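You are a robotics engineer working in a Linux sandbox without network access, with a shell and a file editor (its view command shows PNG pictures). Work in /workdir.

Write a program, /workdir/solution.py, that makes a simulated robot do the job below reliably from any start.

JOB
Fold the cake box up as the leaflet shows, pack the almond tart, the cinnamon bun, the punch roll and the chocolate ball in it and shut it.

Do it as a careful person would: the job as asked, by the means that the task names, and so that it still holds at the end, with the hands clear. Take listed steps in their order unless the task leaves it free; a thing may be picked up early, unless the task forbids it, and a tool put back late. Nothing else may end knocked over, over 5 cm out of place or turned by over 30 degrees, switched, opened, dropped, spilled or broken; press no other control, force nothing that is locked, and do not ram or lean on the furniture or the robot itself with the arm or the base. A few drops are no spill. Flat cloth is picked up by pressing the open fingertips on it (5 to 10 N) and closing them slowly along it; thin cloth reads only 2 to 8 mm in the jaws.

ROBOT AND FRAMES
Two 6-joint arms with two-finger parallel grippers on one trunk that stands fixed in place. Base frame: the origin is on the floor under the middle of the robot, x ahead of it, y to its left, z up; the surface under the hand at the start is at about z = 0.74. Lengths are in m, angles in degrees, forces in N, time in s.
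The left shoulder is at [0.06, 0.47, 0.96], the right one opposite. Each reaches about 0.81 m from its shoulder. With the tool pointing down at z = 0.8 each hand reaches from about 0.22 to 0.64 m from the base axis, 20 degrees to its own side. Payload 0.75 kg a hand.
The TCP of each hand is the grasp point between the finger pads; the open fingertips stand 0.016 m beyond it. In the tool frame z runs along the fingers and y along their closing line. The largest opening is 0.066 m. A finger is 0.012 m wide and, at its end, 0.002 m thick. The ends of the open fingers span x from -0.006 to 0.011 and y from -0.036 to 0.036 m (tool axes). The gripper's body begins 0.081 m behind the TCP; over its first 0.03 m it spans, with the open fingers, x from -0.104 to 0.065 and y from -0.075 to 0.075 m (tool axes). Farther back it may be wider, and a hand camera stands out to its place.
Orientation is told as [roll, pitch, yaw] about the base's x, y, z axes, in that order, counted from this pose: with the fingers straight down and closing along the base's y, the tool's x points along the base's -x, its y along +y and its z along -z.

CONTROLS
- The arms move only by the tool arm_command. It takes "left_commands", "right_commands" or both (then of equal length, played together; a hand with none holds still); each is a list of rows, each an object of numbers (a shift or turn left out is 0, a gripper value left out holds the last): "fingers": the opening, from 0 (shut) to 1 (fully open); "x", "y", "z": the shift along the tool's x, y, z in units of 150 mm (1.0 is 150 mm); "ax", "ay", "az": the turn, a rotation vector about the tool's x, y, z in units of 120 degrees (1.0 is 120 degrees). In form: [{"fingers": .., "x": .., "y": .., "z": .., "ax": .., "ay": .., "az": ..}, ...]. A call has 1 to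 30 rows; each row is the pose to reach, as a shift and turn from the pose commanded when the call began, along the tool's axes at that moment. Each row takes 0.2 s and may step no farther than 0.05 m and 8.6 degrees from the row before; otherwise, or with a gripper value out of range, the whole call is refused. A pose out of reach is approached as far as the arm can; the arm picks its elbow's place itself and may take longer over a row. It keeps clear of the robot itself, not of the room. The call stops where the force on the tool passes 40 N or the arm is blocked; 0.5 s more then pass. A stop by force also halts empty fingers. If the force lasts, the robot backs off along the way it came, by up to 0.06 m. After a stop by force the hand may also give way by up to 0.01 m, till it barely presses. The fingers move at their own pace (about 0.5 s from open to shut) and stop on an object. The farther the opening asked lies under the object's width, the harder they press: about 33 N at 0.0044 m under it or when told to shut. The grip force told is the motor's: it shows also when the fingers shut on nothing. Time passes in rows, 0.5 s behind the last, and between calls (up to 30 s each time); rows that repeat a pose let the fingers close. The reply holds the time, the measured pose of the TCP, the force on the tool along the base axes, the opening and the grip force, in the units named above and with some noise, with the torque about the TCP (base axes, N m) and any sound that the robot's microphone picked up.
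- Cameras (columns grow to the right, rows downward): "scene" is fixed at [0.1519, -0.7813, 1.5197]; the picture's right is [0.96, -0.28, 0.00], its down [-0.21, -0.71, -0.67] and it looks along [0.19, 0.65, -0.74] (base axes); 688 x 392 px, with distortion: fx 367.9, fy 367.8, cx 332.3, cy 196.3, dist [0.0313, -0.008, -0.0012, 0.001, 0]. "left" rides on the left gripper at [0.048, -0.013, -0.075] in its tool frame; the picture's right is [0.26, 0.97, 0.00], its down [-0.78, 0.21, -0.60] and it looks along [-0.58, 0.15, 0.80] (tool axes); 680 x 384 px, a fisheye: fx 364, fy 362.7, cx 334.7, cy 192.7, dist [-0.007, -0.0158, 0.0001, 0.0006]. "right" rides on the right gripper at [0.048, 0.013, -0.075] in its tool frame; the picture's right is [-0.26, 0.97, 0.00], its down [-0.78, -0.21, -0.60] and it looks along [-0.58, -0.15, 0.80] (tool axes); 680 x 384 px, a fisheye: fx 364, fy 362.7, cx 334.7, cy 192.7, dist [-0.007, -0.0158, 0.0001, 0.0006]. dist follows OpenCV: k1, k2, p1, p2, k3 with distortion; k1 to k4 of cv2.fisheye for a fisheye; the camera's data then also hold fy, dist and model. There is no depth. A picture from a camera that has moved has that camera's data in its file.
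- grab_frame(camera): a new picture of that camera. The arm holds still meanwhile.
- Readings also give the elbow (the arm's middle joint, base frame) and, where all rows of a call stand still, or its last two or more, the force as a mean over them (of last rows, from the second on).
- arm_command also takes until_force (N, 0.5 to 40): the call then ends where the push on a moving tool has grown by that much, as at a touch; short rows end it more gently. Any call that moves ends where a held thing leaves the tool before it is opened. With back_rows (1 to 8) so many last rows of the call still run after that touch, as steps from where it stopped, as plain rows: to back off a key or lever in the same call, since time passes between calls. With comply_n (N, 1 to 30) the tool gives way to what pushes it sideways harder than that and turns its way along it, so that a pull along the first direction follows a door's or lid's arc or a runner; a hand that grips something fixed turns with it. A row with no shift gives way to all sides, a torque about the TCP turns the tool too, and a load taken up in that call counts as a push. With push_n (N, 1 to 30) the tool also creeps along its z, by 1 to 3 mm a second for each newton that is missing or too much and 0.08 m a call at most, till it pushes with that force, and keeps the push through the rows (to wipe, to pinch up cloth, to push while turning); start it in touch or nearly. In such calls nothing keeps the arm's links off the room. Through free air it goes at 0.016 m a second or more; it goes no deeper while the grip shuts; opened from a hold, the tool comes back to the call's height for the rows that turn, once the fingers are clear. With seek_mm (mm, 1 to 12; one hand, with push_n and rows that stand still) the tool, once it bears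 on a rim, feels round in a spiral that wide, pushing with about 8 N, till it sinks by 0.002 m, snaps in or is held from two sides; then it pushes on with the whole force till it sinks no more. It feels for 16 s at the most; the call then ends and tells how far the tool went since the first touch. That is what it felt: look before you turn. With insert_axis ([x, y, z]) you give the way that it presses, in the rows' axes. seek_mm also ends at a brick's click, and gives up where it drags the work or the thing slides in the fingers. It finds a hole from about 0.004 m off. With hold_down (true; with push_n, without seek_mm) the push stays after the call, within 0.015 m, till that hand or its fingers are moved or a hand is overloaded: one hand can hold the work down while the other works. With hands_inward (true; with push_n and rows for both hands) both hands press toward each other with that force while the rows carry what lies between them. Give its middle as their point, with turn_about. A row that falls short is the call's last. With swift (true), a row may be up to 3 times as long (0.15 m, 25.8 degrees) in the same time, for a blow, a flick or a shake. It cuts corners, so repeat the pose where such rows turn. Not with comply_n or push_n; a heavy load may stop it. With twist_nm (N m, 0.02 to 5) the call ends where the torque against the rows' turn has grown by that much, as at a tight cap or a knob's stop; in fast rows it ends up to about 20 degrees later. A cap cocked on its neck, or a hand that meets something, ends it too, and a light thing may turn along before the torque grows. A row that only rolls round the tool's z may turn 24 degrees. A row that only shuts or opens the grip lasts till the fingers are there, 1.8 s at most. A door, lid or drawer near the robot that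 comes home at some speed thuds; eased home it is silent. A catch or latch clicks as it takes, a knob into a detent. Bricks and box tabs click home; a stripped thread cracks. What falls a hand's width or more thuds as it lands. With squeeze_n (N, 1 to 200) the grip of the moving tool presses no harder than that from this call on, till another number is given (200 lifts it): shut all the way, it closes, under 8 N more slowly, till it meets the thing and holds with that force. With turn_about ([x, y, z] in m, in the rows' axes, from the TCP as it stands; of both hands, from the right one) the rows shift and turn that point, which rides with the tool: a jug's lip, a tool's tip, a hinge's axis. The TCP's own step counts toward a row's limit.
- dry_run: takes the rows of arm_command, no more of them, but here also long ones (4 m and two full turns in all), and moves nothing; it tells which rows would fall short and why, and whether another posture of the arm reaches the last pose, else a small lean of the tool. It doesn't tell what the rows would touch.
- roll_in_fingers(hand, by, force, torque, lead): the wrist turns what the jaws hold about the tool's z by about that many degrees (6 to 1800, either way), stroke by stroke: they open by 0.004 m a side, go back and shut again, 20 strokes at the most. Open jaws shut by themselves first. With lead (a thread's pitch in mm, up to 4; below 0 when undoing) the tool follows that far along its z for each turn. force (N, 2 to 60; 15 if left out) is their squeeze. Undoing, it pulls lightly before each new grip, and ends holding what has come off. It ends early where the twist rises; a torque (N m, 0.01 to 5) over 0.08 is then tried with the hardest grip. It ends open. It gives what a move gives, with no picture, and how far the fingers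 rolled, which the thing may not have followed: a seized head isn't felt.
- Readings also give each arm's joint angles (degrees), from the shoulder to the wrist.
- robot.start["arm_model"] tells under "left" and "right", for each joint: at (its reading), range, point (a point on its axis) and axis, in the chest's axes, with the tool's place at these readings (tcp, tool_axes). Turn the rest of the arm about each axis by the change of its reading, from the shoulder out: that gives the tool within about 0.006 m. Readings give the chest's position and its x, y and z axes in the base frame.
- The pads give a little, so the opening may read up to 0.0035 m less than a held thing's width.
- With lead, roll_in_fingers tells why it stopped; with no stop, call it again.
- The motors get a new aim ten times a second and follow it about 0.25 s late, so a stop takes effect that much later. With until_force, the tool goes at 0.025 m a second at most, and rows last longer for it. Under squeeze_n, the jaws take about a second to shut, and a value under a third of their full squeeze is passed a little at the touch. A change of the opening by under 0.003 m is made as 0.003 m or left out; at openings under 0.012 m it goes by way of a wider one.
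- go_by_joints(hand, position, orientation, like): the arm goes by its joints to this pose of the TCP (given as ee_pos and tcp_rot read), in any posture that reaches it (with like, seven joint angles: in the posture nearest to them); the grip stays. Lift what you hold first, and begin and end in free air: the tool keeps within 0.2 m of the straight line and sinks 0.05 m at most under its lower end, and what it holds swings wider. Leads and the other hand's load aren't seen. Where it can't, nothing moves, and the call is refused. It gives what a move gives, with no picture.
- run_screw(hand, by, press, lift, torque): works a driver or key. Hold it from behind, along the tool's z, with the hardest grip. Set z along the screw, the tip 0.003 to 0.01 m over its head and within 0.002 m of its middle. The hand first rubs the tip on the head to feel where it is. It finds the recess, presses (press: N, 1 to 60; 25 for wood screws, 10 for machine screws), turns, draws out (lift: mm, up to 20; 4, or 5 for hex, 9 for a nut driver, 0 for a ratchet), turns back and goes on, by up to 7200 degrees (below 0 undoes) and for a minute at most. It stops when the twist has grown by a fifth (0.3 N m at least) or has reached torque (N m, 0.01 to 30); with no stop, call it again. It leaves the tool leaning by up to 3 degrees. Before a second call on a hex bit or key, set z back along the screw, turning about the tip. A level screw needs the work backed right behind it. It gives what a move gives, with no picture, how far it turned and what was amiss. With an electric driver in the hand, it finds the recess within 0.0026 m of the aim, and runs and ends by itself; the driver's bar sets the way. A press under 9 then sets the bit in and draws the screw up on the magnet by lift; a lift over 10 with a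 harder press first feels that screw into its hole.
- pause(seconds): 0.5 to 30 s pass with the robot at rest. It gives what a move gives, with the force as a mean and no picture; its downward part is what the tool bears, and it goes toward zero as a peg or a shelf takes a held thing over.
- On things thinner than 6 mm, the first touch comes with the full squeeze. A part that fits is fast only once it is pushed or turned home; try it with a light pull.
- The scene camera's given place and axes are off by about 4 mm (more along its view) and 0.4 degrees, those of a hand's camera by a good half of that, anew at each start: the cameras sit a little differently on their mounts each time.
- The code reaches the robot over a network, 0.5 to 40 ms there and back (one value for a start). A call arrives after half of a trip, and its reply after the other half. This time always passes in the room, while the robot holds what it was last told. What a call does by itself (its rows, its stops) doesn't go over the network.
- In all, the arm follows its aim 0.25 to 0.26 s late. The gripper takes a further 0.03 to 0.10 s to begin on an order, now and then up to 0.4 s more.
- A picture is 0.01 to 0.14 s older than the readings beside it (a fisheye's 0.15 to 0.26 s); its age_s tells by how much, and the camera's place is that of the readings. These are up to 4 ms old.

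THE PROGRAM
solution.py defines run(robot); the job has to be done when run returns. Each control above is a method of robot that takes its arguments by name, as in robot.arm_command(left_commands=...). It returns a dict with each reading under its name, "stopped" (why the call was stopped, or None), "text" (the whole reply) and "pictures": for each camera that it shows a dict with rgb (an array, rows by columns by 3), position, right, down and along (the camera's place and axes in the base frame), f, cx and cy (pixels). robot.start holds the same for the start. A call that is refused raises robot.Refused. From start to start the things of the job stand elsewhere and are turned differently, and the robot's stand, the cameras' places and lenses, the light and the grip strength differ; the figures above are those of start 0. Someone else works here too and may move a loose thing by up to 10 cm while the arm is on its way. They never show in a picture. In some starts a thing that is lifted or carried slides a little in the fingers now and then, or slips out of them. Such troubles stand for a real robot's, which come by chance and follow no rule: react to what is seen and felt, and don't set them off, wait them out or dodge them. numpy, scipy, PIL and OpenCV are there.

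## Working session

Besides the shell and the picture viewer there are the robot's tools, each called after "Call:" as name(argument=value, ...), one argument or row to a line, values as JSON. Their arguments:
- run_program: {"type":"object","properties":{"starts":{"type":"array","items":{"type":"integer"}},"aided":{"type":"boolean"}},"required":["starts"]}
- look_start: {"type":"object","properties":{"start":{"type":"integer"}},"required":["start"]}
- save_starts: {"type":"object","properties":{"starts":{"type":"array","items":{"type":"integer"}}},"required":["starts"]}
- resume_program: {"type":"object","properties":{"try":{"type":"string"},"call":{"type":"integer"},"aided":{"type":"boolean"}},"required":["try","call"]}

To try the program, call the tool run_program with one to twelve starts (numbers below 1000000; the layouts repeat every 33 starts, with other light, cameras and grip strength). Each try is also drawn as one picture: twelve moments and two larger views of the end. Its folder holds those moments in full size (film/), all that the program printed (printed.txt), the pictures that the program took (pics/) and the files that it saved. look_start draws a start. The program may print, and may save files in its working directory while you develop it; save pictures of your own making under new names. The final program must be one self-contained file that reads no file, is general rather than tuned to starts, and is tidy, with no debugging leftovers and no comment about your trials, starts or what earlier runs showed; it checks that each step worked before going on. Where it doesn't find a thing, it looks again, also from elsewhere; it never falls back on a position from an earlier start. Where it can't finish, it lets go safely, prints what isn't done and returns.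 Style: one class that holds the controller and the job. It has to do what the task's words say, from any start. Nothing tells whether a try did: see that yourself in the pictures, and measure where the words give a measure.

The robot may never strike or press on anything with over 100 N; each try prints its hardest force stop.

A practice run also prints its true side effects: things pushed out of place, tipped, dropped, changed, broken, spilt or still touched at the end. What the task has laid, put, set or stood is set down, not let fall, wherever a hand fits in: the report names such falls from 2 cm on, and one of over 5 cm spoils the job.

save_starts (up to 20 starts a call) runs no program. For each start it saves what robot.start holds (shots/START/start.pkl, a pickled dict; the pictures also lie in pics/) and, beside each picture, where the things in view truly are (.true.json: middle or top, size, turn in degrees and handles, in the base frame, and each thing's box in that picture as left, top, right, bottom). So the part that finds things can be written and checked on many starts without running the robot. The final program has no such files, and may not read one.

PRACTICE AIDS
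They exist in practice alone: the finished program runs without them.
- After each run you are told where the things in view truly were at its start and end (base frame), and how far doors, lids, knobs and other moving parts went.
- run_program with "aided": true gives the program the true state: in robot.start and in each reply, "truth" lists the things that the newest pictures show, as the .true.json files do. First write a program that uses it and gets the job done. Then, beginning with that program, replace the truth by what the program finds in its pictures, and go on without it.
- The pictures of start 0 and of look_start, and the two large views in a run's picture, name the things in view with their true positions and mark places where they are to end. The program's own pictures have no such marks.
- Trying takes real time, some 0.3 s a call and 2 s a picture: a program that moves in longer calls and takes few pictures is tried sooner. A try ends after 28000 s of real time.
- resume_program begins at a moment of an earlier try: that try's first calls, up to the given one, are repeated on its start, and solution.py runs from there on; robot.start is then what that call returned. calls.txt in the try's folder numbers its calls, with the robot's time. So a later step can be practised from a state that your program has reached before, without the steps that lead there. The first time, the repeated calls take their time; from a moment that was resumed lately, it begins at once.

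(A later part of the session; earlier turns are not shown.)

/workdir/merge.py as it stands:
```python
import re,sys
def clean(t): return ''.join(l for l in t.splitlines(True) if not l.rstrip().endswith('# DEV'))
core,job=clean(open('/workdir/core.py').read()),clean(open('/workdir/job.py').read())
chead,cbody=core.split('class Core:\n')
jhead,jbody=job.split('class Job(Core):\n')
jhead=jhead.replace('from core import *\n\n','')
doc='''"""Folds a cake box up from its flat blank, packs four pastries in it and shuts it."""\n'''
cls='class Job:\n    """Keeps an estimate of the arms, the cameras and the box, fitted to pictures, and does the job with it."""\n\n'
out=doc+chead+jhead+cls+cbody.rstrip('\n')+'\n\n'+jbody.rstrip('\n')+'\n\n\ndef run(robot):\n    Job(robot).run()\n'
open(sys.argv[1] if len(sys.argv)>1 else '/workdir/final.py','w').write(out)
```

View /workdir/v.jpg

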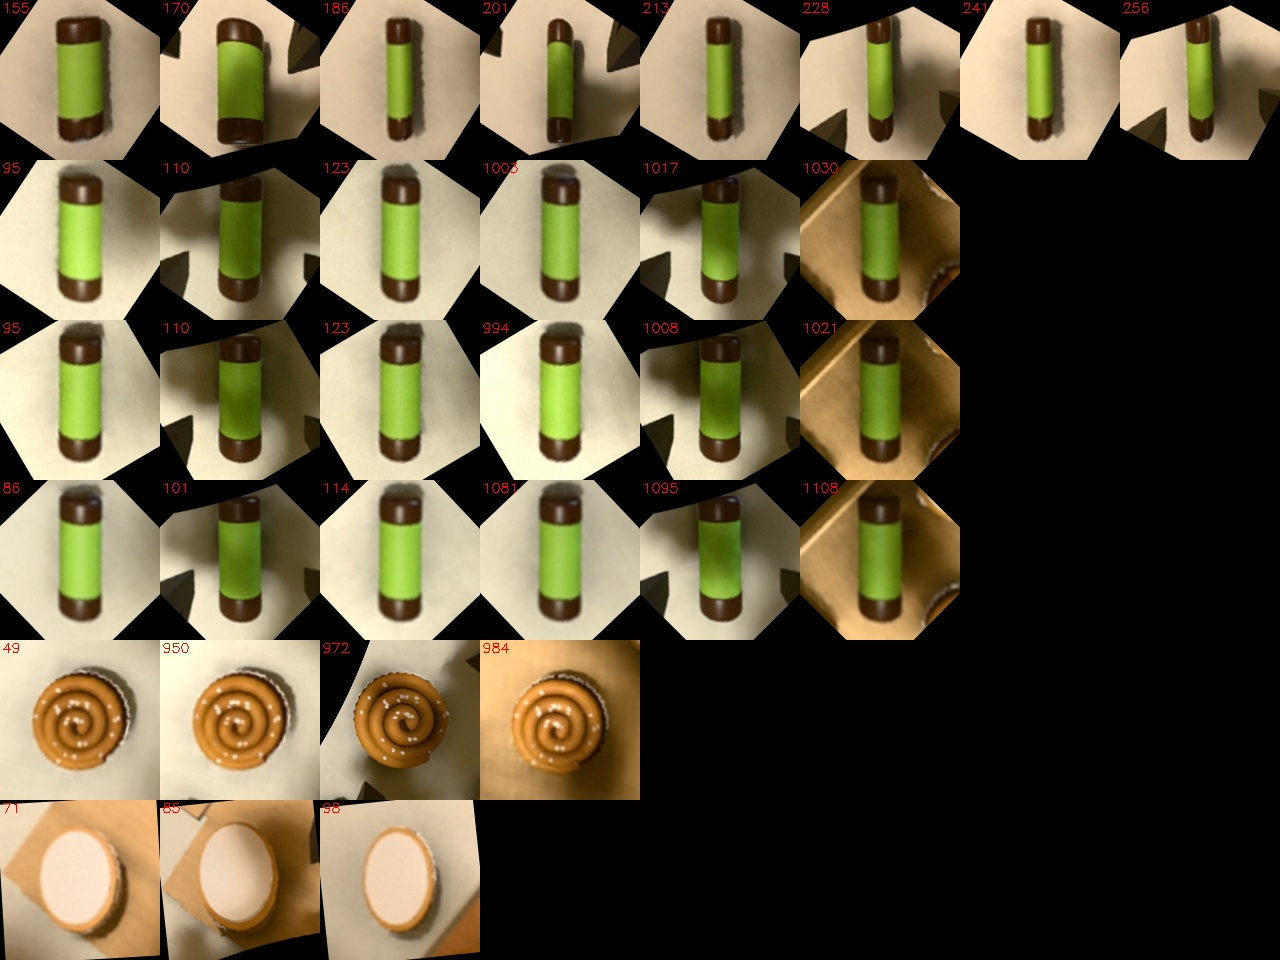

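```bash
cd /workdir && wc -l core.py job.py dev.py merge.py && cat core.py
```

```text
   655 core.py
  1124 job.py
   110 dev.py
    10 merge.py
  1899 total
import re
from contextlib import suppress

import cv2
import numpy as np
from scipy.ndimage import map_coordinates
from scipy.spatial.transform import Rotation

# Lengths are in millimetres and angles in degrees, except in calls to the robot.
TABLE = 740.0
HANDS = ('left', 'right')
SIDE = {'right': 1, 'left': -1}
DOWN = np.diag([-1.0, 1.0, -1.0])
EX, EY, EZ = np.eye(3)
SHOULDER = {hand: np.array([60.0, -470.0 * s, 960.0]) for hand, s in SIDE.items()}

# The arm: upper arm (forward, up), forearm, wrist to TCP.
UPPER, FORE, HAND = np.array([59.6, 0.0, 300.0]), 300.0, 199.7
TIP = np.array([3.7, 0.0, 16.0])
# Silhouette lines of the finger nearer to the hand camera and of the farther one.
FINGER_LINES = np.array([
    [[[9, 4.4, 14], [14, 18.1, -14]], [[7, -0.2, 16], [1.5, -0.25, 16]], [[-1.45, 0, 14], [-3.95, 0, -14]]],
    [[[9, 5.6, 14], [14, 20.5, -14]], [[7, -0.25, 16], [1.5, -0.25, 16]], [[-1.15, 0, 14], [-7.0, 0, -14]]]])


class Trouble(Exception):
    """A step could not be done."""


class Stopped(Trouble):
    """A move was cut short."""


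def mirrored(half):
    return half + [(-x, y) for x, y in half[::-1]]


def blank():
    """The panels of the box: name -> (parent, point on the crease, crease axis, outline), lying flat.

    The origin is the middle of the floor; y runs towards the lid and x towards the right side.
    """
    panels = {
        'floor': (None, (0, 0), (1, 0), mirrored([(83.5, -87.1), (83.5, 87.1)])),
        'front': ('floor', (0, -87.1), (-1, 0), mirrored([(84.3, -139.2), (84.3, -87.1)])),
        'top': ('front', (0, -139.2), (-1, 0), mirrored([(81.3, -143.9), (82.5, -139.2)])),
        'inner': ('top', (0, -143.9), (-1, 0), mirrored(
            [(29.5, -194.5), (30.5, -196.2), (62, -196.2), (63, -194.5), (78.5, -194.5), (81.3, -143.9)])),
        'back': ('floor', (0, 87.1), (1, 0), mirrored([(83, 87.1), (83, 139.3)])),
        'lid': ('back', (0, 139.3), (1, 0), mirrored([(80.3, 139.3), (80.3, 307)])),
        'flap': ('lid', (0, 307), (1, 0), mirrored([(75, 307), (64, 352.4)])),
    }
    for s, tag in ((1, '+'), (-1, '-')):
        for name, parent, point, axis, outline in (
                ('side', 'floor', (83.5, 0), (0, -s), [(83.5, -84.7), (135.6, -84.7), (135.6, 84.7), (83.5, 84.7)]),
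                ('ear', 'side' + tag, (110, -84.7), (-1, 0),
                 [(86, -144.4), (124.5, -144.4), (134.5, -126), (134.5, -84.7), (86, -84.7)]),
                ('heel', 'side' + tag, (110, 84.7), (1, 0),
                 [(86.3, 84.7), (134.5, 84.7), (134.5, 122.5), (124.3, 142), (86.3, 142)]),
                ('wing', 'lid', (80.3, 222), (0, -s),
                 [(80.3, 143.8), (88, 146.5), (96, 152), (110.3, 168), (124.3, 192), (124.3, 284.6), (80.3, 302)])):
            panels[name + tag] = (parent, (s * point[0], point[1]), axis, [(s * x, y) for x, y in outline][::s])
    return panels


PANELS = blank()
NAMES = list(PANELS)
MAP_CORNER, MAP_SHAPE, MAP_STEP = np.array([200.0, -100.0]), (54, 58), 10.0
SLOTS = [[(s * 28, -84), (s * 28, -80.3), (s * 64.5, -80.3), (s * 64.5, -84)][::s] for s in (1, -1)]

# Layout of the estimated state: for each arm its joint offsets, base shift and camera mount;
# the scene camera's mount; the box's place (x, y, yaw) and its creases; the error of one picture.
ARM = {'left': 0, 'right': 15}
SCENE, BOX, SHOT, SIZE = 30, 36, 53, 59
CREASE = {name: BOX + 2 + i for i, name in enumerate(NAMES) if i}


def turn(axis, angle=None):
    """Rotation matrix about a unit axis, or of a rotation vector."""
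    axis = np.asarray(axis, float)
    return cv2.Rodrigues(np.radians(axis if angle is None else axis * angle))[0]


def turn_vector(R):
    return Rotation.from_matrix(R).as_rotvec(degrees=True)


def unit(v):
    v = np.asarray(v, float)
    return v / (np.linalg.norm(v, axis=-1, keepdims=True) + 1e-12)


def wrap(angle):
    return (angle + 180) % 360 - 180


def chain(hand, q):
    """TCP, tool axes and the (point, axis) of each joint at joint angles q."""
    s = SIDE[hand]
    shoulder = SHOULDER[hand]
    A = turn(EZ, s * q[0])
    elbow = shoulder + A @ turn(EY, q[1]) @ UPPER
    F = A @ turn(EY, q[1] + q[2])
    wrist = elbow + FORE * F[:, 2]
    G = F @ turn(EZ, s * q[3])
    R = G @ turn(EY, q[4]) @ turn(EZ, s * q[5])
    joints = [(shoulder, s * EZ), (shoulder, A[:, 1]), (elbow, A[:, 1]),
              (wrist, s * F[:, 2]), (wrist, G[:, 1]), (wrist, s * R[:, 2])]
    return wrist + HAND * R[:, 2], R, joints


def solve(hand, p, R, like=None):
    """Joint angles of a tool pose, in the wrist posture nearest to `like`; None out of reach."""
    s = SIDE[hand]
    w = p - HAND * R[:, 2] - SHOULDER[hand]
    d, upper = np.linalg.norm(w), np.linalg.norm(UPPER)
    if not 60 < d < upper + FORE:
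        return None
    heading, slope = np.degrees([np.arctan2(w[1], w[0]), np.arctan2(np.hypot(w[0], w[1]), w[2])])
    lift = slope - np.degrees(np.arccos((upper ** 2 + d * d - FORE ** 2) / (2 * upper * d))
                              + np.arctan2(UPPER[0], UPPER[2]))
    fore = slope + np.degrees(np.arccos((FORE ** 2 + d * d - upper ** 2) / (2 * FORE * d)))
    M = (turn(EZ, heading) @ turn(EY, fore)).T @ R
    bend, roll = np.degrees([np.arccos(np.clip(M[2, 2], -1, 1)), np.arctan2(M[1, 2], M[0, 2])])
    if abs(roll) > 145 if like is None else abs(wrap(s * roll - like[3])) > 90:
        bend, roll = -bend, wrap(roll + 180)
    N = (turn(EZ, roll) @ turn(EY, bend)).T @ M
    return np.array([s * heading, lift, fore - lift, s * roll, bend, s * np.degrees(np.arctan2(N[1, 0], N[0, 0]))])


def stretch(hand, p, R=DOWN):
    """How far the wrist is from the shoulder at a tool pose, or when the tool points down at a place on the table."""
    return np.linalg.norm(np.r_[p, TABLE + 20][:3] - HAND * R[:, 2] - SHOULDER[hand])


def servo_error(hand, q, press=0.0):
    """How far each joint sags past its command while the tool presses down, and how far friction holds it back."""
    p, R, joints = chain(hand, q)
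    shoulder, elbow, wrist = joints[0][0], joints[2][0], joints[3][0]
    weights = [(shoulder + 0.65 * (elbow - shoulder), 8.8, 1), (elbow + 0.6 * (wrist - elbow), 8.3, 2),
               (wrist + R @ [-8, 0, 90], 7.4, 5), (p + R @ TIP, -press, 5)]
    load = np.array([sum(w * (a[1] * (c[0] - o[0]) - a[0] * (c[1] - o[1])) for c, w, k in weights if k >= j) / 1000
                     for j, (o, a) in enumerate(joints)])
    return load * [0, 0.152, 0.145, 0.85, 0.8, 0], np.array([0.24, 0.3 + 0.055 * abs(load[1]), 0.46, 0.15, 0.1, 0.38])


def project(lens, position, axes, points):
    """Pixels of points for a camera at `position` whose `axes` are its right, down and along."""
    x, y, z = np.moveaxis((points - position) @ axes, -1, 0)
    k = lens['dist']
    if lens['model'] == 'fisheye':
        r = np.hypot(x, y) + 1e-9
        t = np.arctan2(r, z)
        scale = t * np.polyval([k[3], k[2], k[1], k[0], 1], t * t) / r
        u, v, unseen = x * scale, y * scale, t > 1.35
    else:
        x, y = x / np.maximum(z, 1), y / np.maximum(z, 1)
        r = x * x + y * y
        scale = np.polyval([k[4], k[1], k[0], 1], r)
        u = x * scale + 2 * k[2] * x * y + k[3] * (r + 2 * x * x)
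        v = y * scale + 2 * k[3] * x * y + k[2] * (r + 2 * y * y)
        unseen = r > 2.5
    pixels = np.stack([u * lens['f'] + lens['cx'], v * lens['fy'] + lens['cy']], -1)
    pixels[unseen] = -1000
    return pixels


def panel_frames(x):
    """For each panel the rotation and shift that take its flat coordinates to the base frame."""
    frames = {'floor': (turn(EZ, x[BOX + 2]), np.array([x[BOX], x[BOX + 1], TABLE + 1]))}
    for name in NAMES[1:]:
        parent, point, axis, _ = PANELS[name]
        R, t = frames[parent]
        folded = R @ turn([*axis, 0], x[CREASE[name]])
        frames[name] = folded, t + (R - folded) @ [*point, 0]
    return frames


def inside(outline, points):
    a = np.asarray(outline, float)
    b = np.roll(a, -1, 0)
    x, y = points[:, :1], points[:, 1:2]
    spans = (a[:, 1] > y) != (b[:, 1] > y)
    return (spans & (x < a[:, 0] + (y - a[:, 1]) * (b[:, 0] - a[:, 0]) / (b[:, 1] - a[:, 1] + 1e-9))).sum(1) % 2 == 1


def first_hit(frames, origin, points):
    """Distance along the rays from origin through the points to the nearest card, and that panel's index."""
    rays = unit(points - origin)
    depth, which = np.full(len(rays), np.inf), np.full(len(rays), -1)
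    for i, name in enumerate(NAMES):
        R, t = frames[name]
        o, d = (origin - t) @ R, rays @ R
        s = -o[2] / np.where(abs(d[:, 2]) < 1e-9, 1e-9, d[:, 2])
        at = o[:2] + s[:, None] * d[:, :2]
        hit = (s > 0) & (s < depth) & inside(PANELS[name][3], at)
        if not i:
            hit &= ~inside(SLOTS[0], at) & ~inside(SLOTS[1], at)
        depth[hit], which[hit] = s[hit], i
    return depth, which


def edge_samples(step=5.0):
    """Points along all panel edges: panel index, flat place, direction and inward normal."""
    index, place, along = [], [], []
    for i, outline in list(enumerate(p[3] for p in PANELS.values())) + [(0, s) for s in SLOTS]:
        corners = np.array(outline, float)
        for a, b in zip(corners, np.roll(corners, -1, 0)):
            length = np.linalg.norm(b - a)
            count = int((length - 3) / step)
            for k in range(count):
                index.append(i)
                place.append([*(a + unit(b - a) * (1.5 + (length - 3) * (k + 0.5) / count)), 0])
                along.append([*unit(b - a), 0])
    return np.array(index), np.array(place), np.array(along), np.cross(EZ, along)


EDGE_PANEL, EDGE_PLACE, EDGE_ALONG, EDGE_INWARD = edge_samples()


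def ramp(values, low, high):
    return np.clip((values - low) / (high - low), 0, 1).astype(np.float32)


def filled(image, size):
    """The image with all hollows narrower than `size` filled up."""
    return cv2.morphologyEx(np.float32(image), cv2.MORPH_CLOSE, np.ones((size, size)))


def pastry_looks(name, u, v):
    """The height of a pastry's outline, and (colour, weight, region) of what is seen at places (u, v) around it."""
    r, oval, side = np.hypot(u, v), np.hypot(u / 27.5, v / 19.5), abs(v) < 10
    return {
        'almond tart': (21, [('crust', 1.4, abs(oval - 1) < 0.06), ('crust', -1.8, oval < 0.8), ('dark', -2, oval < 0.8),
                             ('green', -2, oval < 0.8), ('orange', -1, oval < 0.8)]),
        'cinnamon bun': (17, [('swirled', 0.7, r < 25), ('orange', 0.35, r < 25), ('orange', -1, abs(r - 34) < 4)]),
        'punch roll': (17, [('green', 0.8, side & (abs(u) < 19)), ('dark', 0.2, side & (abs(abs(u) - 27) < 5)),
                            ('green', -1, (abs(abs(v) - 19) < 4) & (abs(u) < 25))]),
        'chocolate ball': (12, [('speckled', 1.1, r < 16), ('speckled', -1, abs(r - 28) < 4), ('orange', -0.6, r < 16)]),
    }[name]


class Core:
    def __init__(self, robot):
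        self.robot = robot
        self.reading = robot.start
        self.x = np.zeros(SIZE)
        arm = [1, 0.7, 0.7, 3, 3, 4, 6, 6, 4, 0.9, 0.9, 3.4, 0.25, 0.25, 0.25]
        self.P = np.diag(np.square(arm * 2 + [4, 4, 10, 0.5, 0.5, 0.5] + [15, 15, 3] + [0.01] * 14 + [1] * 6))
        self.goal = {hand: self.joints(hand) for hand in HANDS}
        self.aim = {hand: q - servo_error(hand, q)[0] for hand, q in self.goal.items()}
        self.way = {hand: np.zeros(6) for hand in HANDS}
        self.press = {hand: 0.0 for hand in HANDS}
        self.gap = {hand: 66.0 for hand in HANDS}
        self.merit = self.clicks = 0
        self.places, self.doubted = {}, np.zeros(2)
        self.bare = np.zeros(MAP_SHAPE, np.float32)
        self.layout = None
        self.calls = 0  # DEV

    # ---- where the hands and cameras truly are

    def joints(self, hand):
        r = self.reading
        R = Rotation.from_euler('xyz', r[hand + '_tcp_rot'], degrees=True).as_matrix() @ DOWN
        told = np.delete(r[hand + '_joint angles'], 2)
        q = solve(hand, 1000 * np.array(r[hand + '_ee_pos']), R, told)
        return told if q is None or abs(q - told).max() > 0.5 else q

    def tool(self, hand, q=None, x=None):
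        x = (self.x if x is None else x)[ARM[hand]:]
        p, R, _ = chain(hand, (self.joints(hand) if q is None else q) + x[:6])
        return p + x[6:9], R

    def joints_for(self, hand, p, R, like=None):
        x = self.x[ARM[hand]:]
        q = solve(hand, p - x[6:9], R, like)
        return None if q is None else q - x[:6]

    def opening(self, hand):
        return 1000 * self.reading[hand + '_opening']

    @staticmethod
    def mount(hand, x):
        """Place and axes of a hand's camera in its tool frame."""
        s, x = SIDE[hand], x[ARM[hand]:]
        axes = np.array([[-0.2560 * s, -0.7757, -0.5768], [0.9667, -0.2054 * s, -0.1527 * s], [0, -0.5967, 0.8025]])
        return np.array([48, 12.45 * s, -74.6]) + axes @ x[9:12], axes @ turn(x[12:15])

    def camera(self, shot, x=None):
        x = self.x if x is None else x
        if shot['name'] == 'scene':
            axes = np.c_[shot['right'], shot['down'], shot['along']]
            return 1000 * np.array(shot['position']) + axes @ x[SCENE:SCENE + 3], axes @ turn(x[SCENE + 3:SCENE + 6])
        p, R = self.tool(shot['name'], shot['joints'], x)
        place, axes = self.mount(shot['name'], x)
        return p + R @ place + x[SHOT:SHOT + 3], turn(x[SHOT + 3:SHOT + 6]) @ R @ axes

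    def call(self, control, **arguments):
        self.calls += 1  # DEV
        try:
            reply = getattr(self.robot, control)(**arguments)
        except self.robot.Refused as refusal:
            self.log('REFUSED', control, refusal)  # DEV
            raise Stopped(str(refusal)) from refusal
        if 'time' in reply:
            self.reading = reply
        self.clicks += ''.join(re.findall('heard:.*', reply['text'])).count('click')
        self.reply = reply if control != 'dry_run' else self.reply  # DEV
        return reply

    def photo(self, name):
        if name != 'scene':
            self.call('pause', seconds=0.5)
        shot = dict(self.call('grab_frame', camera=name)['pictures'][name], name=name)
        if name != 'scene':
            shot['joints'], shot['opening'] = self.joints(name), self.opening(name)
        self.x[SHOT:] = 0
        self.P[SHOT:], self.P[:, SHOT:] = 0, 0
        self.P[SHOT:, SHOT:] = np.diag(np.square([0.5] * 3 + [0.12] * 3))
        return shot

    # ---- fitting the model to pictures

    def fit(self, shot, find_edges, rounds=7, free=None):
        """Updates the state from the edges in one picture; returns the share of the expected edges that agree.

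        find_edges(x) gives a function from a state to pixels, the edges' normals there, and a search along those.
        """
        x, P = self.x.copy(), self.P.copy()
        information = np.linalg.inv(self.P)
        for k in range(rounds):
            spread = P + self.P * 0.3 ** k
            pixels, normal, search = find_edges(x)
< truncated lines 341-420 >
... x)
            R = np.array([frames[n][0] for n in NAMES])[EDGE_PANEL]
            shift = np.array([frames[n][1] for n in NAMES])[EDGE_PANEL]
            points = np.einsum('nij,nj->ni', R, EDGE_PLACE) + shift
            along, inward = np.einsum('nij,nj->ni', R, EDGE_ALONG), np.einsum('nij,nj->ni', R, EDGE_INWARD)
            ray, distance = unit(points - eye), np.linalg.norm(points - eye, axis=1)
            across = unit(np.cross(ray, along))
            facing = (across * inward).sum(1)
            across *= np.sign(facing)[:, None]
            # The silhouette is the edge of whichever face of the card lies farther out.
            place = EDGE_PLACE - 0.8 * np.sign((across * R[:, :, 2]).sum(1))[:, None] * EZ
            gap = across * (distance * 1.6 / shot['f'])[:, None]
            depth_in, own = first_hit(frames, eye, points + gap)
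            depth_out, behind = first_hit(frames, eye, points - gap)
            far_out = first_hit(frames, eye, points - 2.2 * gap)[1]
            uv = project(shot, eye, axes, points)
            seen = (own == EDGE_PANEL) & (abs(facing) > 0.1) & (uv > 3).all(1) & (uv < [width_ - 4, height - 4]).all(1)
            outline = (behind < 0) & (far_out < 0)
            # In front of flat card an upright panel shows as darker.
            level = np.array([abs(frames[n][0][2, 2]) for n in NAMES])
            overlap = (behind >= 0) & (far_out == behind) & (depth_out > distance + 8) & (level[behind] > level[EDGE_PANEL] + 0.4)
            use = seen & (outline | overlap) & np.isin(EDGE_PANEL, [NAMES.index(n) for n in panels])
            panel, place, outline = EDGE_PANEL[use], place[use], outline[use]
            normal = unit(project(shot, eye, axes, points[use] + 0.1 * along[use]) - uv[use]) @ [[0, -1], [1, 0]]
            normal *= np.sign(((project(shot, eye, axes, (points + gap)[use]) - uv[use]) * normal).sum(1))[:, None]

            def pixels(state):
                moved = panel_frames(state)
                turned = np.array([moved[n][0] for n in NAMES])[panel]
                at = np.einsum('nij,nj->ni', turned, place) + np.array([moved[n][1] for n in NAMES])[panel]
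                return project(shot, *self.camera(shot, state), at)

            def search(here, width):
                def rise(image):
                    values = self.profiles(image, here, normal)[1]
                    return values[:, 6:] - values[:, :-6]
                steps, hidden = self.profiles(dark, here, normal, outside=1.0)
                score = np.where(outline[:, None], np.minimum(rise(brown), -rise(blue)), -rise(light))
                score[(hidden[:, 6:] > 0) | (hidden[:, :-6] > 0)] = 0
                clear = hidden[:, abs(steps) < 3].max(1, initial=0) == 0
                return *self.best_step(steps[3:-3], score, width, 0.08), clear * np.where(outline, 1, 0.4)
            return pixels, normal, search
        return find_edges

    def fit_box(self, shot):
        return self.fit(shot, self.box_edges(shot))

    def from_above(self, shot, corner, shape, step, height=0.0):
        """The picture as it falls on a level plane, in rows along x and columns along y; black where unseen."""
        grid = np.moveaxis(np.indices(shape), 0, -1) * step + corner
        uv = project(shot, *self.camera(shot), np.dstack([grid, np.full(shape, TABLE + height)])).astype(np.float32)
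        return cv2.remap(shot['rgb'], uv[..., 0], uv[..., 1], cv2.INTER_LINEAR).astype(np.float32)

    def spot_box(self, shot, reach, yaws, guess):
        """Searches a picture for the box as it is folded; returns its (x, y, yaw) and the share of its area that speaks for it."""
        x, eye, step, half = self.x.copy(), self.camera(shot)[0], 6.0, 75
        x[[CREASE[name] for name in guess]] = list(guess.values())
        corner, size = x[BOX:BOX + 2] - reach - half * step, int(2 * reach / step) + 2 * half + 1
        view = self.from_above(shot, corner, (size, size), step)
        light, brown = view.mean(2), np.log((view[..., 0] + 4) / (view[..., 2] + 4))
        bright = np.percentile(light[light > 0], 95) if light.any() else 1.0
        brown -= np.percentile(brown[light >= min(0.7 * bright, light.max())], 20)
        card = (np.clip((brown - 0.22) / 0.12, -1, 1) * ((light > 0.4 * bright) & (brown < 0.75))).astype(np.float32)
        found = []
        for x[BOX + 2] in yaws:
            shape = np.zeros((2 * half + 1,) * 2, np.uint8)
            for name, (R, t) in panel_frames(x).items():
                rays = np.array(PANELS[name][3]) @ R[:, :2].T + t - eye
                shadow = eye[:2] + rays[:, :2] * (TABLE - eye[2]) / np.minimum(rays[:, 2:], -20) - x[BOX:BOX + 2]
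                cv2.fillPoly(shape, [np.int32((shadow[:, ::-1] / step + half) * 16)], 1, shift=4)
            pattern = 2 * shape.astype(np.float32) - cv2.dilate(shape, np.ones((11, 11)))
            _, score, _, (column, row) = cv2.minMaxLoc(cv2.matchTemplate(card, pattern, cv2.TM_CCORR))
            found.append((np.r_[corner + (np.array([row, column]) + half) * step, x[BOX + 2]], score / abs(pattern).sum()))
        return max(found, key=lambda fit: fit[1])

    def colours(self, shot, corner, shape, step, height):
        """Maps of how well each place on a level plane shows each colour, measured against the pale table."""
        rgb = shot['rgb'][::4, ::4].reshape(-1, 3) + 4.0
        rgb = rgb[rgb.mean(1) > 0.65 * np.percentile(rgb.mean(1), 95)]
        brown = rgb[:, 0] / rgb[:, 2]
        white = np.median(rgb[brown <= np.percentile(brown, 50)], 0)
        view = (self.from_above(shot, corner, shape, step, height) + 4) / white
        red, brown, light = np.log(view[..., 0] / view[..., 1]), np.log(view[..., 0] / view[..., 2]), view.max(2)
        shade = light / np.maximum(filled(light, 31), 0.3)
        low, high = -filled(-shade, 5), filled(shade, 5)
        orange = ramp(brown + filled(-brown, 41), 0.3, 0.55) * ramp(brown, 0.7, 0.95) * ramp(red, 0.2, 0.3) * ramp(light, 0.12, 0.25)
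        return {'orange': filled(orange, 3), 'swirled': filled(orange * ramp(cv2.blur(high - low, (5, 5)), 0.03, 0.08), 3),
                'crust': ramp(red - cv2.erode(np.float32(red), np.ones((5, 5))), 0.08, 0.2) * ramp(light, 0.2, 0.35),
                'green': ramp(red, -0.1, -0.22) * ramp(light, 0.12, 0.25),
                'speckled': ramp((high - low) / (low + 0.1), 0.25, 0.6) * ramp(low, 0.55, 0.4),
                'dark': ramp(shade, 0.5, 0.35), 'bare': ramp(brown, 0.75, 0.6) * ramp(light, 0.4, 0.55)}

    def spot_pastry(self, shot, name, middle, reach):
        """Searches a picture for a pastry around a place; returns its (x, y, yaw) and a score of up to 1."""
        step, half = 1.5, 28
        grid = (np.indices((2 * half + 1,) * 2) - half) * step
        corner, size = middle[:2] - reach - half * step, int(2 * reach / step) + 2 * half + 1
        colours = self.colours(shot, corner, (size, size), step, pastry_looks(name, 0, 0)[0])
        yaws, scores = np.arange(0, 180, 180 if name in ('cinnamon bun', 'chocolate ball') else 12), []
        for yaw in yaws:
            regions = pastry_looks(name, *np.tensordot(turn(EZ, -yaw)[:2, :2], grid, 1))[1]
            score = sum(weight * cv2.matchTemplate(colours[colour], np.float32(region / region.sum()), cv2.TM_CCORR)
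                        for colour, weight, region in regions)
            scores.append(cv2.GaussianBlur(score, (0, 0), 0.8))
        scores = np.array(scores)
        best = np.unravel_index(scores.argmax(), scores.shape)
        places = np.moveaxis(np.indices(scores.shape[1:]), 0, -1)
        weights = np.maximum(scores - scores[best] + 0.1, 0) * (abs(places - best[1:]).max(2) < 6)
        centre = (weights.sum(0)[..., None] * places).sum((0, 1)) / weights.sum()
        yaw = np.angle(weights.sum((1, 2)) @ np.exp(2j * np.radians(yaws)), deg=True) / 2
        return np.r_[corner + (centre + half) * step, yaw], float(scores[best])

    def loosen(self, shift=0.0, yaw=0.0):
        standing = [(i, 1.5) for i in CREASE.values() if abs(self.x[i]) > 8 and self.P[i, i] < 9]
        for i, sigma in [(BOX, shift), (BOX + 1, shift), (BOX + 2, yaw)] + standing:
            self.P[i, i] += sigma ** 2

    def expect(self, name, angle, sigma):
        i = CREASE[name]
        self.x[i] = angle
        self.P[i], self.P[:, i] = 0, 0
        self.P[i, i] = sigma ** 2

    # ---- moving

    def jump(self, hand, q):
        """Goes by the joints to these angles, which also fixes the pose commanded."""
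        way = np.sign(q - self.joints(hand))
        sag, friction = servo_error(hand, q)
        aim = q - sag + friction * way
        p, R, _ = chain(hand, aim)
        position, orientation = np.round(p / 1000, 5), Rotation.from_matrix(R @ DOWN).as_euler('xyz', degrees=True)
        stopped = self.call('go_by_joints', hand=hand, position=position.tolist(), orientation=orientation.tolist(),
                            like=np.insert(q, 2, 0).tolist())['stopped']
        self.aim[hand], self.way[hand], self.goal[hand] = aim, way, q
        if stopped:
            self.note('JUMPSTOP ' + stopped[:150] + str(q) + str(self.joints(hand)), hand)  # DEV
            self.halt([hand], stopped)

    def halt(self, hands, reason):
        """Gives up what the hands were doing."""
        for hand in hands:
            q = self.goal[hand] = self.joints(hand)
            self.aim[hand] = q - servo_error(hand, q)[0]
            self.way[hand], self.press[hand], self.gap[hand] = np.zeros(6), 0.0, self.opening(hand)
        raise Stopped(reason)

    def row(self, hand, aim, opening=None):
        """A row of a command that takes a hand to these joint angles and this opening."""
        (p0, R0, _), (p, R, _) = chain(hand, self.aim[hand]), chain(hand, aim)
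        values = [*((p - p0) @ R0 / 150).tolist(), *(turn_vector(R0.T @ R) / 120).tolist()]
        if opening is not None:
            values.append(float(np.clip(opening / 66, 0, 1)))
        return dict(zip(('x', 'y', 'z', 'ax', 'ay', 'az', 'fingers'), values))

    def reaches(self, hand, p, R):
        """Whether a hand can take a pose with some room to spare."""
        q = self.joints_for(hand, p - 4 * EX, R)
        if q is None or abs(q[5]) > 165 or stretch(hand, p, R) > 585:
            return False
        with suppress(Stopped):
            return 'no clear posture' not in self.call('dry_run', **{hand + '_commands': [self.row(hand, q)]})['text']

    def send(self, plans, again=2, **options):
        """Plays rows of (joint aims, opening in mm or None) for one or both hands."""
        steps = {hand: [] for hand in plans}
        for hand, plan in plans.items():
            last = self.aim[hand]
            for aim, opening in plan:
                (p0, R0, _), (p, R, _) = chain(hand, last), chain(hand, aim)
                parts = int(max(np.linalg.norm(p - p0) / 46, np.linalg.norm(turn_vector(R0.T @ R)) / 8.2)) + 1
                steps[hand] += [(last + (aim - last) * (k + 1) / parts, opening) for k in range(parts)]
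                last = aim
        count = max(map(len, steps.values()))
        for first in range(0, count, 30):
            commands = {}
            for hand, plan in steps.items():
                rows = [plan[min(k, len(plan) - 1)] for k in range(first, min(first + 30, count))]
                commands[hand + '_commands'] = [self.row(hand, *row) for row in rows]
                self.aim[hand] = rows[-1][0]
            reply = self.call('arm_command', **commands, **options)
            stopped = reply['stopped'] or ''.join(re.findall('out of reach.*', reply['text']))
            if not stopped:
                continue
            self.note('STOP ' + stopped[:150], hand)  # DEV
            for hand in plans:
                q = self.joints(hand)
                self.aim[hand] = q - servo_error(hand, q)[0]
            # When card slips in the jaws or they let go of it, the robot drops its command: it is given again.
            row = re.search(r'row (\d+)', stopped)
            if row and again and ('left the tool' in stopped or 'short by 0.0 m' in stopped):
                done = first + int(row.group(1)) - 1
                rest = {hand: plan[min(done, len(plan) - 1):] for hand, plan in steps.items()}
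                return self.send(rest, again - 1, **options)
            self.halt(plans, stopped)

    def plan(self, hand, poses, speed=25.0, spin=6.5, press=0.0, jaws=66.0, steady=False):
        """Rows that take the tool through (TCP, axes, opening) poses, making up for sag and friction."""
        q, rows = self.goal[hand], []
        p0, R0 = self.tool(hand, q)
        way, before, told, pressed = self.way[hand], self.gap[hand], self.gap[hand], self.press[hand]
        for p, R, opening in poses:
            twist = turn_vector(R @ R0.T)
            opening = before if opening is None else opening
            count = int(np.ceil(max(1, np.linalg.norm(p - p0) / speed, np.linalg.norm(twist) / spin,
                                    abs(press - pressed) / 6, abs(opening - before) / jaws)))
            end = self.joints_for(hand, p, R, q)
            if steady and end is not None:
                count = max(count, int(abs(wrap(end - q)).max() / 4) + 1)
            for t in np.arange(1, count + 1) / count:
                new = self.joints_for(hand, p0 + t * (p - p0), turn(twist * t) @ R0, q)
                if new is None:
                    raise Trouble('a place is out of reach')
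                way = np.where((abs(new - q) > 0.02) & (not steady), np.sign(new - q), way)
                q = new
                sag, friction = servo_error(hand, q, pressed + t * (press - pressed))
                # The jaws take no step under 3 mm.
                gap = before + t * (opening - before)
                if min(abs(gap - told), abs(gap - opening)) > 3.05 or t == 1:
                    told = gap
                rows.append((q - sag + friction * way, told))
            p0, R0, before, pressed = p, R, opening, press
        self.goal[hand], self.way[hand], self.press[hand], self.gap[hand] = q, way, press, before
        return rows

    def move(self, hand, poses, speed=25.0, spin=6.5, press=0.0, jaws=66.0, steady=False, wait=0, **options):
        rows = self.plan(hand, poses, speed, spin, press, jaws, steady)
        self.send({hand: rows + rows[-1:] * wait}, **options)

    def trim(self, hand, tolerance=0.7, tries=4):
        """Nudges the joints until the tool has come to its goal."""
        goal = self.goal[hand]
        friction = servo_error(hand, goal)[1]
        for _ in range(tries):
            error = goal - self.joints(hand)
            off = abs(error) * [9, 9, 6, 3.5, 3.5, 1] > 0.6 * tolerance
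            if not off.any():
                break
            way = np.where(off, np.sign(error), self.way[hand])
            aim = self.aim[hand] + off * error + 0.8 * friction * (way - self.way[hand])
            self.way[hand] = way
            self.send({hand: [(aim, None)] * 2})
```

```bash
cd /workdir && sed -n 335,425p core.py
```

```text
            if len(normal) < 8:
                self.merit = -np.inf
                return 0.0
            here = pixels(x)
            J = np.zeros((len(here), SIZE))
            for i in free or self.free(shot):
                J[:, i] = ((pixels(x + 0.01 * np.eye(SIZE)[i]) - here) * normal).sum(1) / 0.01
            sigma = np.sqrt(np.einsum('ij,jk,ik->i', J, spread, J))
            offset, found, expected = search(here, np.clip(2.5 * sigma + 2.5, 3, 45))
            step = np.zeros(SIZE)
            for scale in (1, 0.5, 0.25, 0.25):
                noise = np.hypot(0.7, scale * sigma)
                weight = found / (1 + ((offset - J @ step) / noise) ** 2) / (4 * noise ** 2)
                P = np.linalg.inv(information + J.T @ (J * weight[:, None]))
                step = P @ (J.T @ (weight * offset) - information @ (x - self.x))
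            x = x + step
        self.x, self.P = x, (P + P.T) / 2
        self.debug = here, normal, offset, found  # DEV
        agrees = found & (abs(offset - J @ step) < 1.5)
        self.merit = expected @ np.where(agrees, 2, -2)
        return float(expected @ agrees / max(expected.sum(), 20))

    def free(self, shot):
        own = range(SCENE, BOX) if shot['name'] == 'scene' else \
            [*range(ARM[shot['name']], ARM[shot['name']] + 15), *range(SHOT, SIZE)]
        return [*own, *(i for i in range(BOX, SHOT) if self.P[i, i] > 0.001)]

    @staticmethod
    def profiles(image, pixels, normal, reach=48, outside=0.0):
        steps = np.arange(-reach, reach + 0.1, 0.5)
        at = pixels[:, None] + normal[:, None] * steps[:, None]
        return steps, map_coordinates(image, [at[..., 1], at[..., 0]], order=1, cval=outside)

    @staticmethod
    def best_step(steps, score, width, least):
        """The strongest peak of each row of scores within the width, preferring near ones."""
        peak = (score[:, 1:-1] >= score[:, :-2]) & (score[:, 1:-1] > score[:, 2:]) & (score[:, :-2] > 0) & (score[:, 2:] > 0)
        near = np.clip(1 - 0.5 * (steps[1:-1] / width[:, None]) ** 2, 0, 1) * (abs(steps[1:-1]) <= width[:, None])
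        rated = np.where(peak & (score[:, 1:-1] > least), np.minimum(score[:, 1:-1], 6 * least) * near + 0.01 * score[:, 1:-1] * (near > 0), 0)
        k, i = rated.argmax(1) + 1, np.arange(len(score))
        a, b, c = score[i, k - 1], score[i, k], score[i, k + 1]
        return steps[k] + np.clip(0.25 * (a - c) / np.minimum(a - 2 * b + c, -1e-9), -0.5, 0.5), rated.max(1) > 0

    def fit_fingers(self, shot):
        hand = shot['name']
        points, along, core = [], [], []
        for s, lines in zip((SIDE[hand], -SIDE[hand]), FINGER_LINES):
            pad = np.array([0, s * shot['opening'] / 2, 0])
            for a, b in lines * [1, s, 1]:
                for t in np.linspace(0, 1, 10 if abs(a[2] - b[2]) else 5):
                    points.append(pad + a + t * (b - a))
                    along.append(unit(b - a))
                    core.append(pad + [4, 0.5 * s, 0])
        points, along, core = np.array(points), np.array(along), np.array(core)
        grey = cv2.GaussianBlur(shot['rgb'].astype(np.float32).mean(2), (0, 0), 0.7)

        def find_edges(x):
            def pixels(state, at=points):
                return project(shot, *self.mount(hand, state), at)
            normal = unit(pixels(x, points + 0.1 * along) - pixels(x)) @ [[0, -1], [1, 0]]
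            normal *= -np.sign(((pixels(x, core) - pixels(x)) * normal).sum(1))[:, None]

            def search(here, width):
                steps, values = self.profiles(grey, here, normal)
                rise = (values[:, 4:] - values[:, :-4]) * (values[:, :-4] < 0.6 * values[:, 4:])
                return *self.best_step(steps[2:-2], rise, width, 20), np.ones(len(here))
            return pixels, normal, search
        return self.fit(shot, find_edges)

    def box_edges(self, shot):
        rgb = cv2.GaussianBlur(shot['rgb'].astype(np.float32), (0, 0), 0.8)
        brown, blue = (0.73 * rgb[..., 0] - rgb[..., 2]) / 120, rgb[..., 2] / 120
        light, bright = np.log(rgb.mean(2) + 8), rgb.max(2)
        dark = cv2.erode((bright < 0.27 * np.percentile(bright, 90)).astype(np.float32), np.ones((3, 3)))
        dark = cv2.dilate(dark, np.ones((7, 7)))
        height, width_ = bright.shape

        def find_edges(x, panels=NAMES):
            frames = panel_frames(x)
            eye, axes = self.camera(shot, x)
            R = np.array([frames[n][0] for n in NAMES])[EDGE_PANEL]
            shift = np.array([frames[n][1] for n in NAMES])[EDGE_PANEL]
            points = np.einsum('nij,nj->ni', R, EDGE_PLACE) + shift
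            along, inward = np.einsum('nij,nj->ni', R, EDGE_ALONG), np.einsum('nij,nj->ni', R, EDGE_INWARD)
            ray, distance = unit(points - eye), np.linalg.norm(points - eye, axis=1)
            across = unit(np.cross(ray, along))
            facing = (across * inward).sum(1)
            across *= np.sign(facing)[:, None]
            # The silhouette is the edge of whichever face of the card lies farther out.
            place = EDGE_PLACE - 0.8 * np.sign((across * R[:, :, 2]).sum(1))[:, None] * EZ
            gap = across * (distance * 1.6 / shot['f'])[:, None]
```

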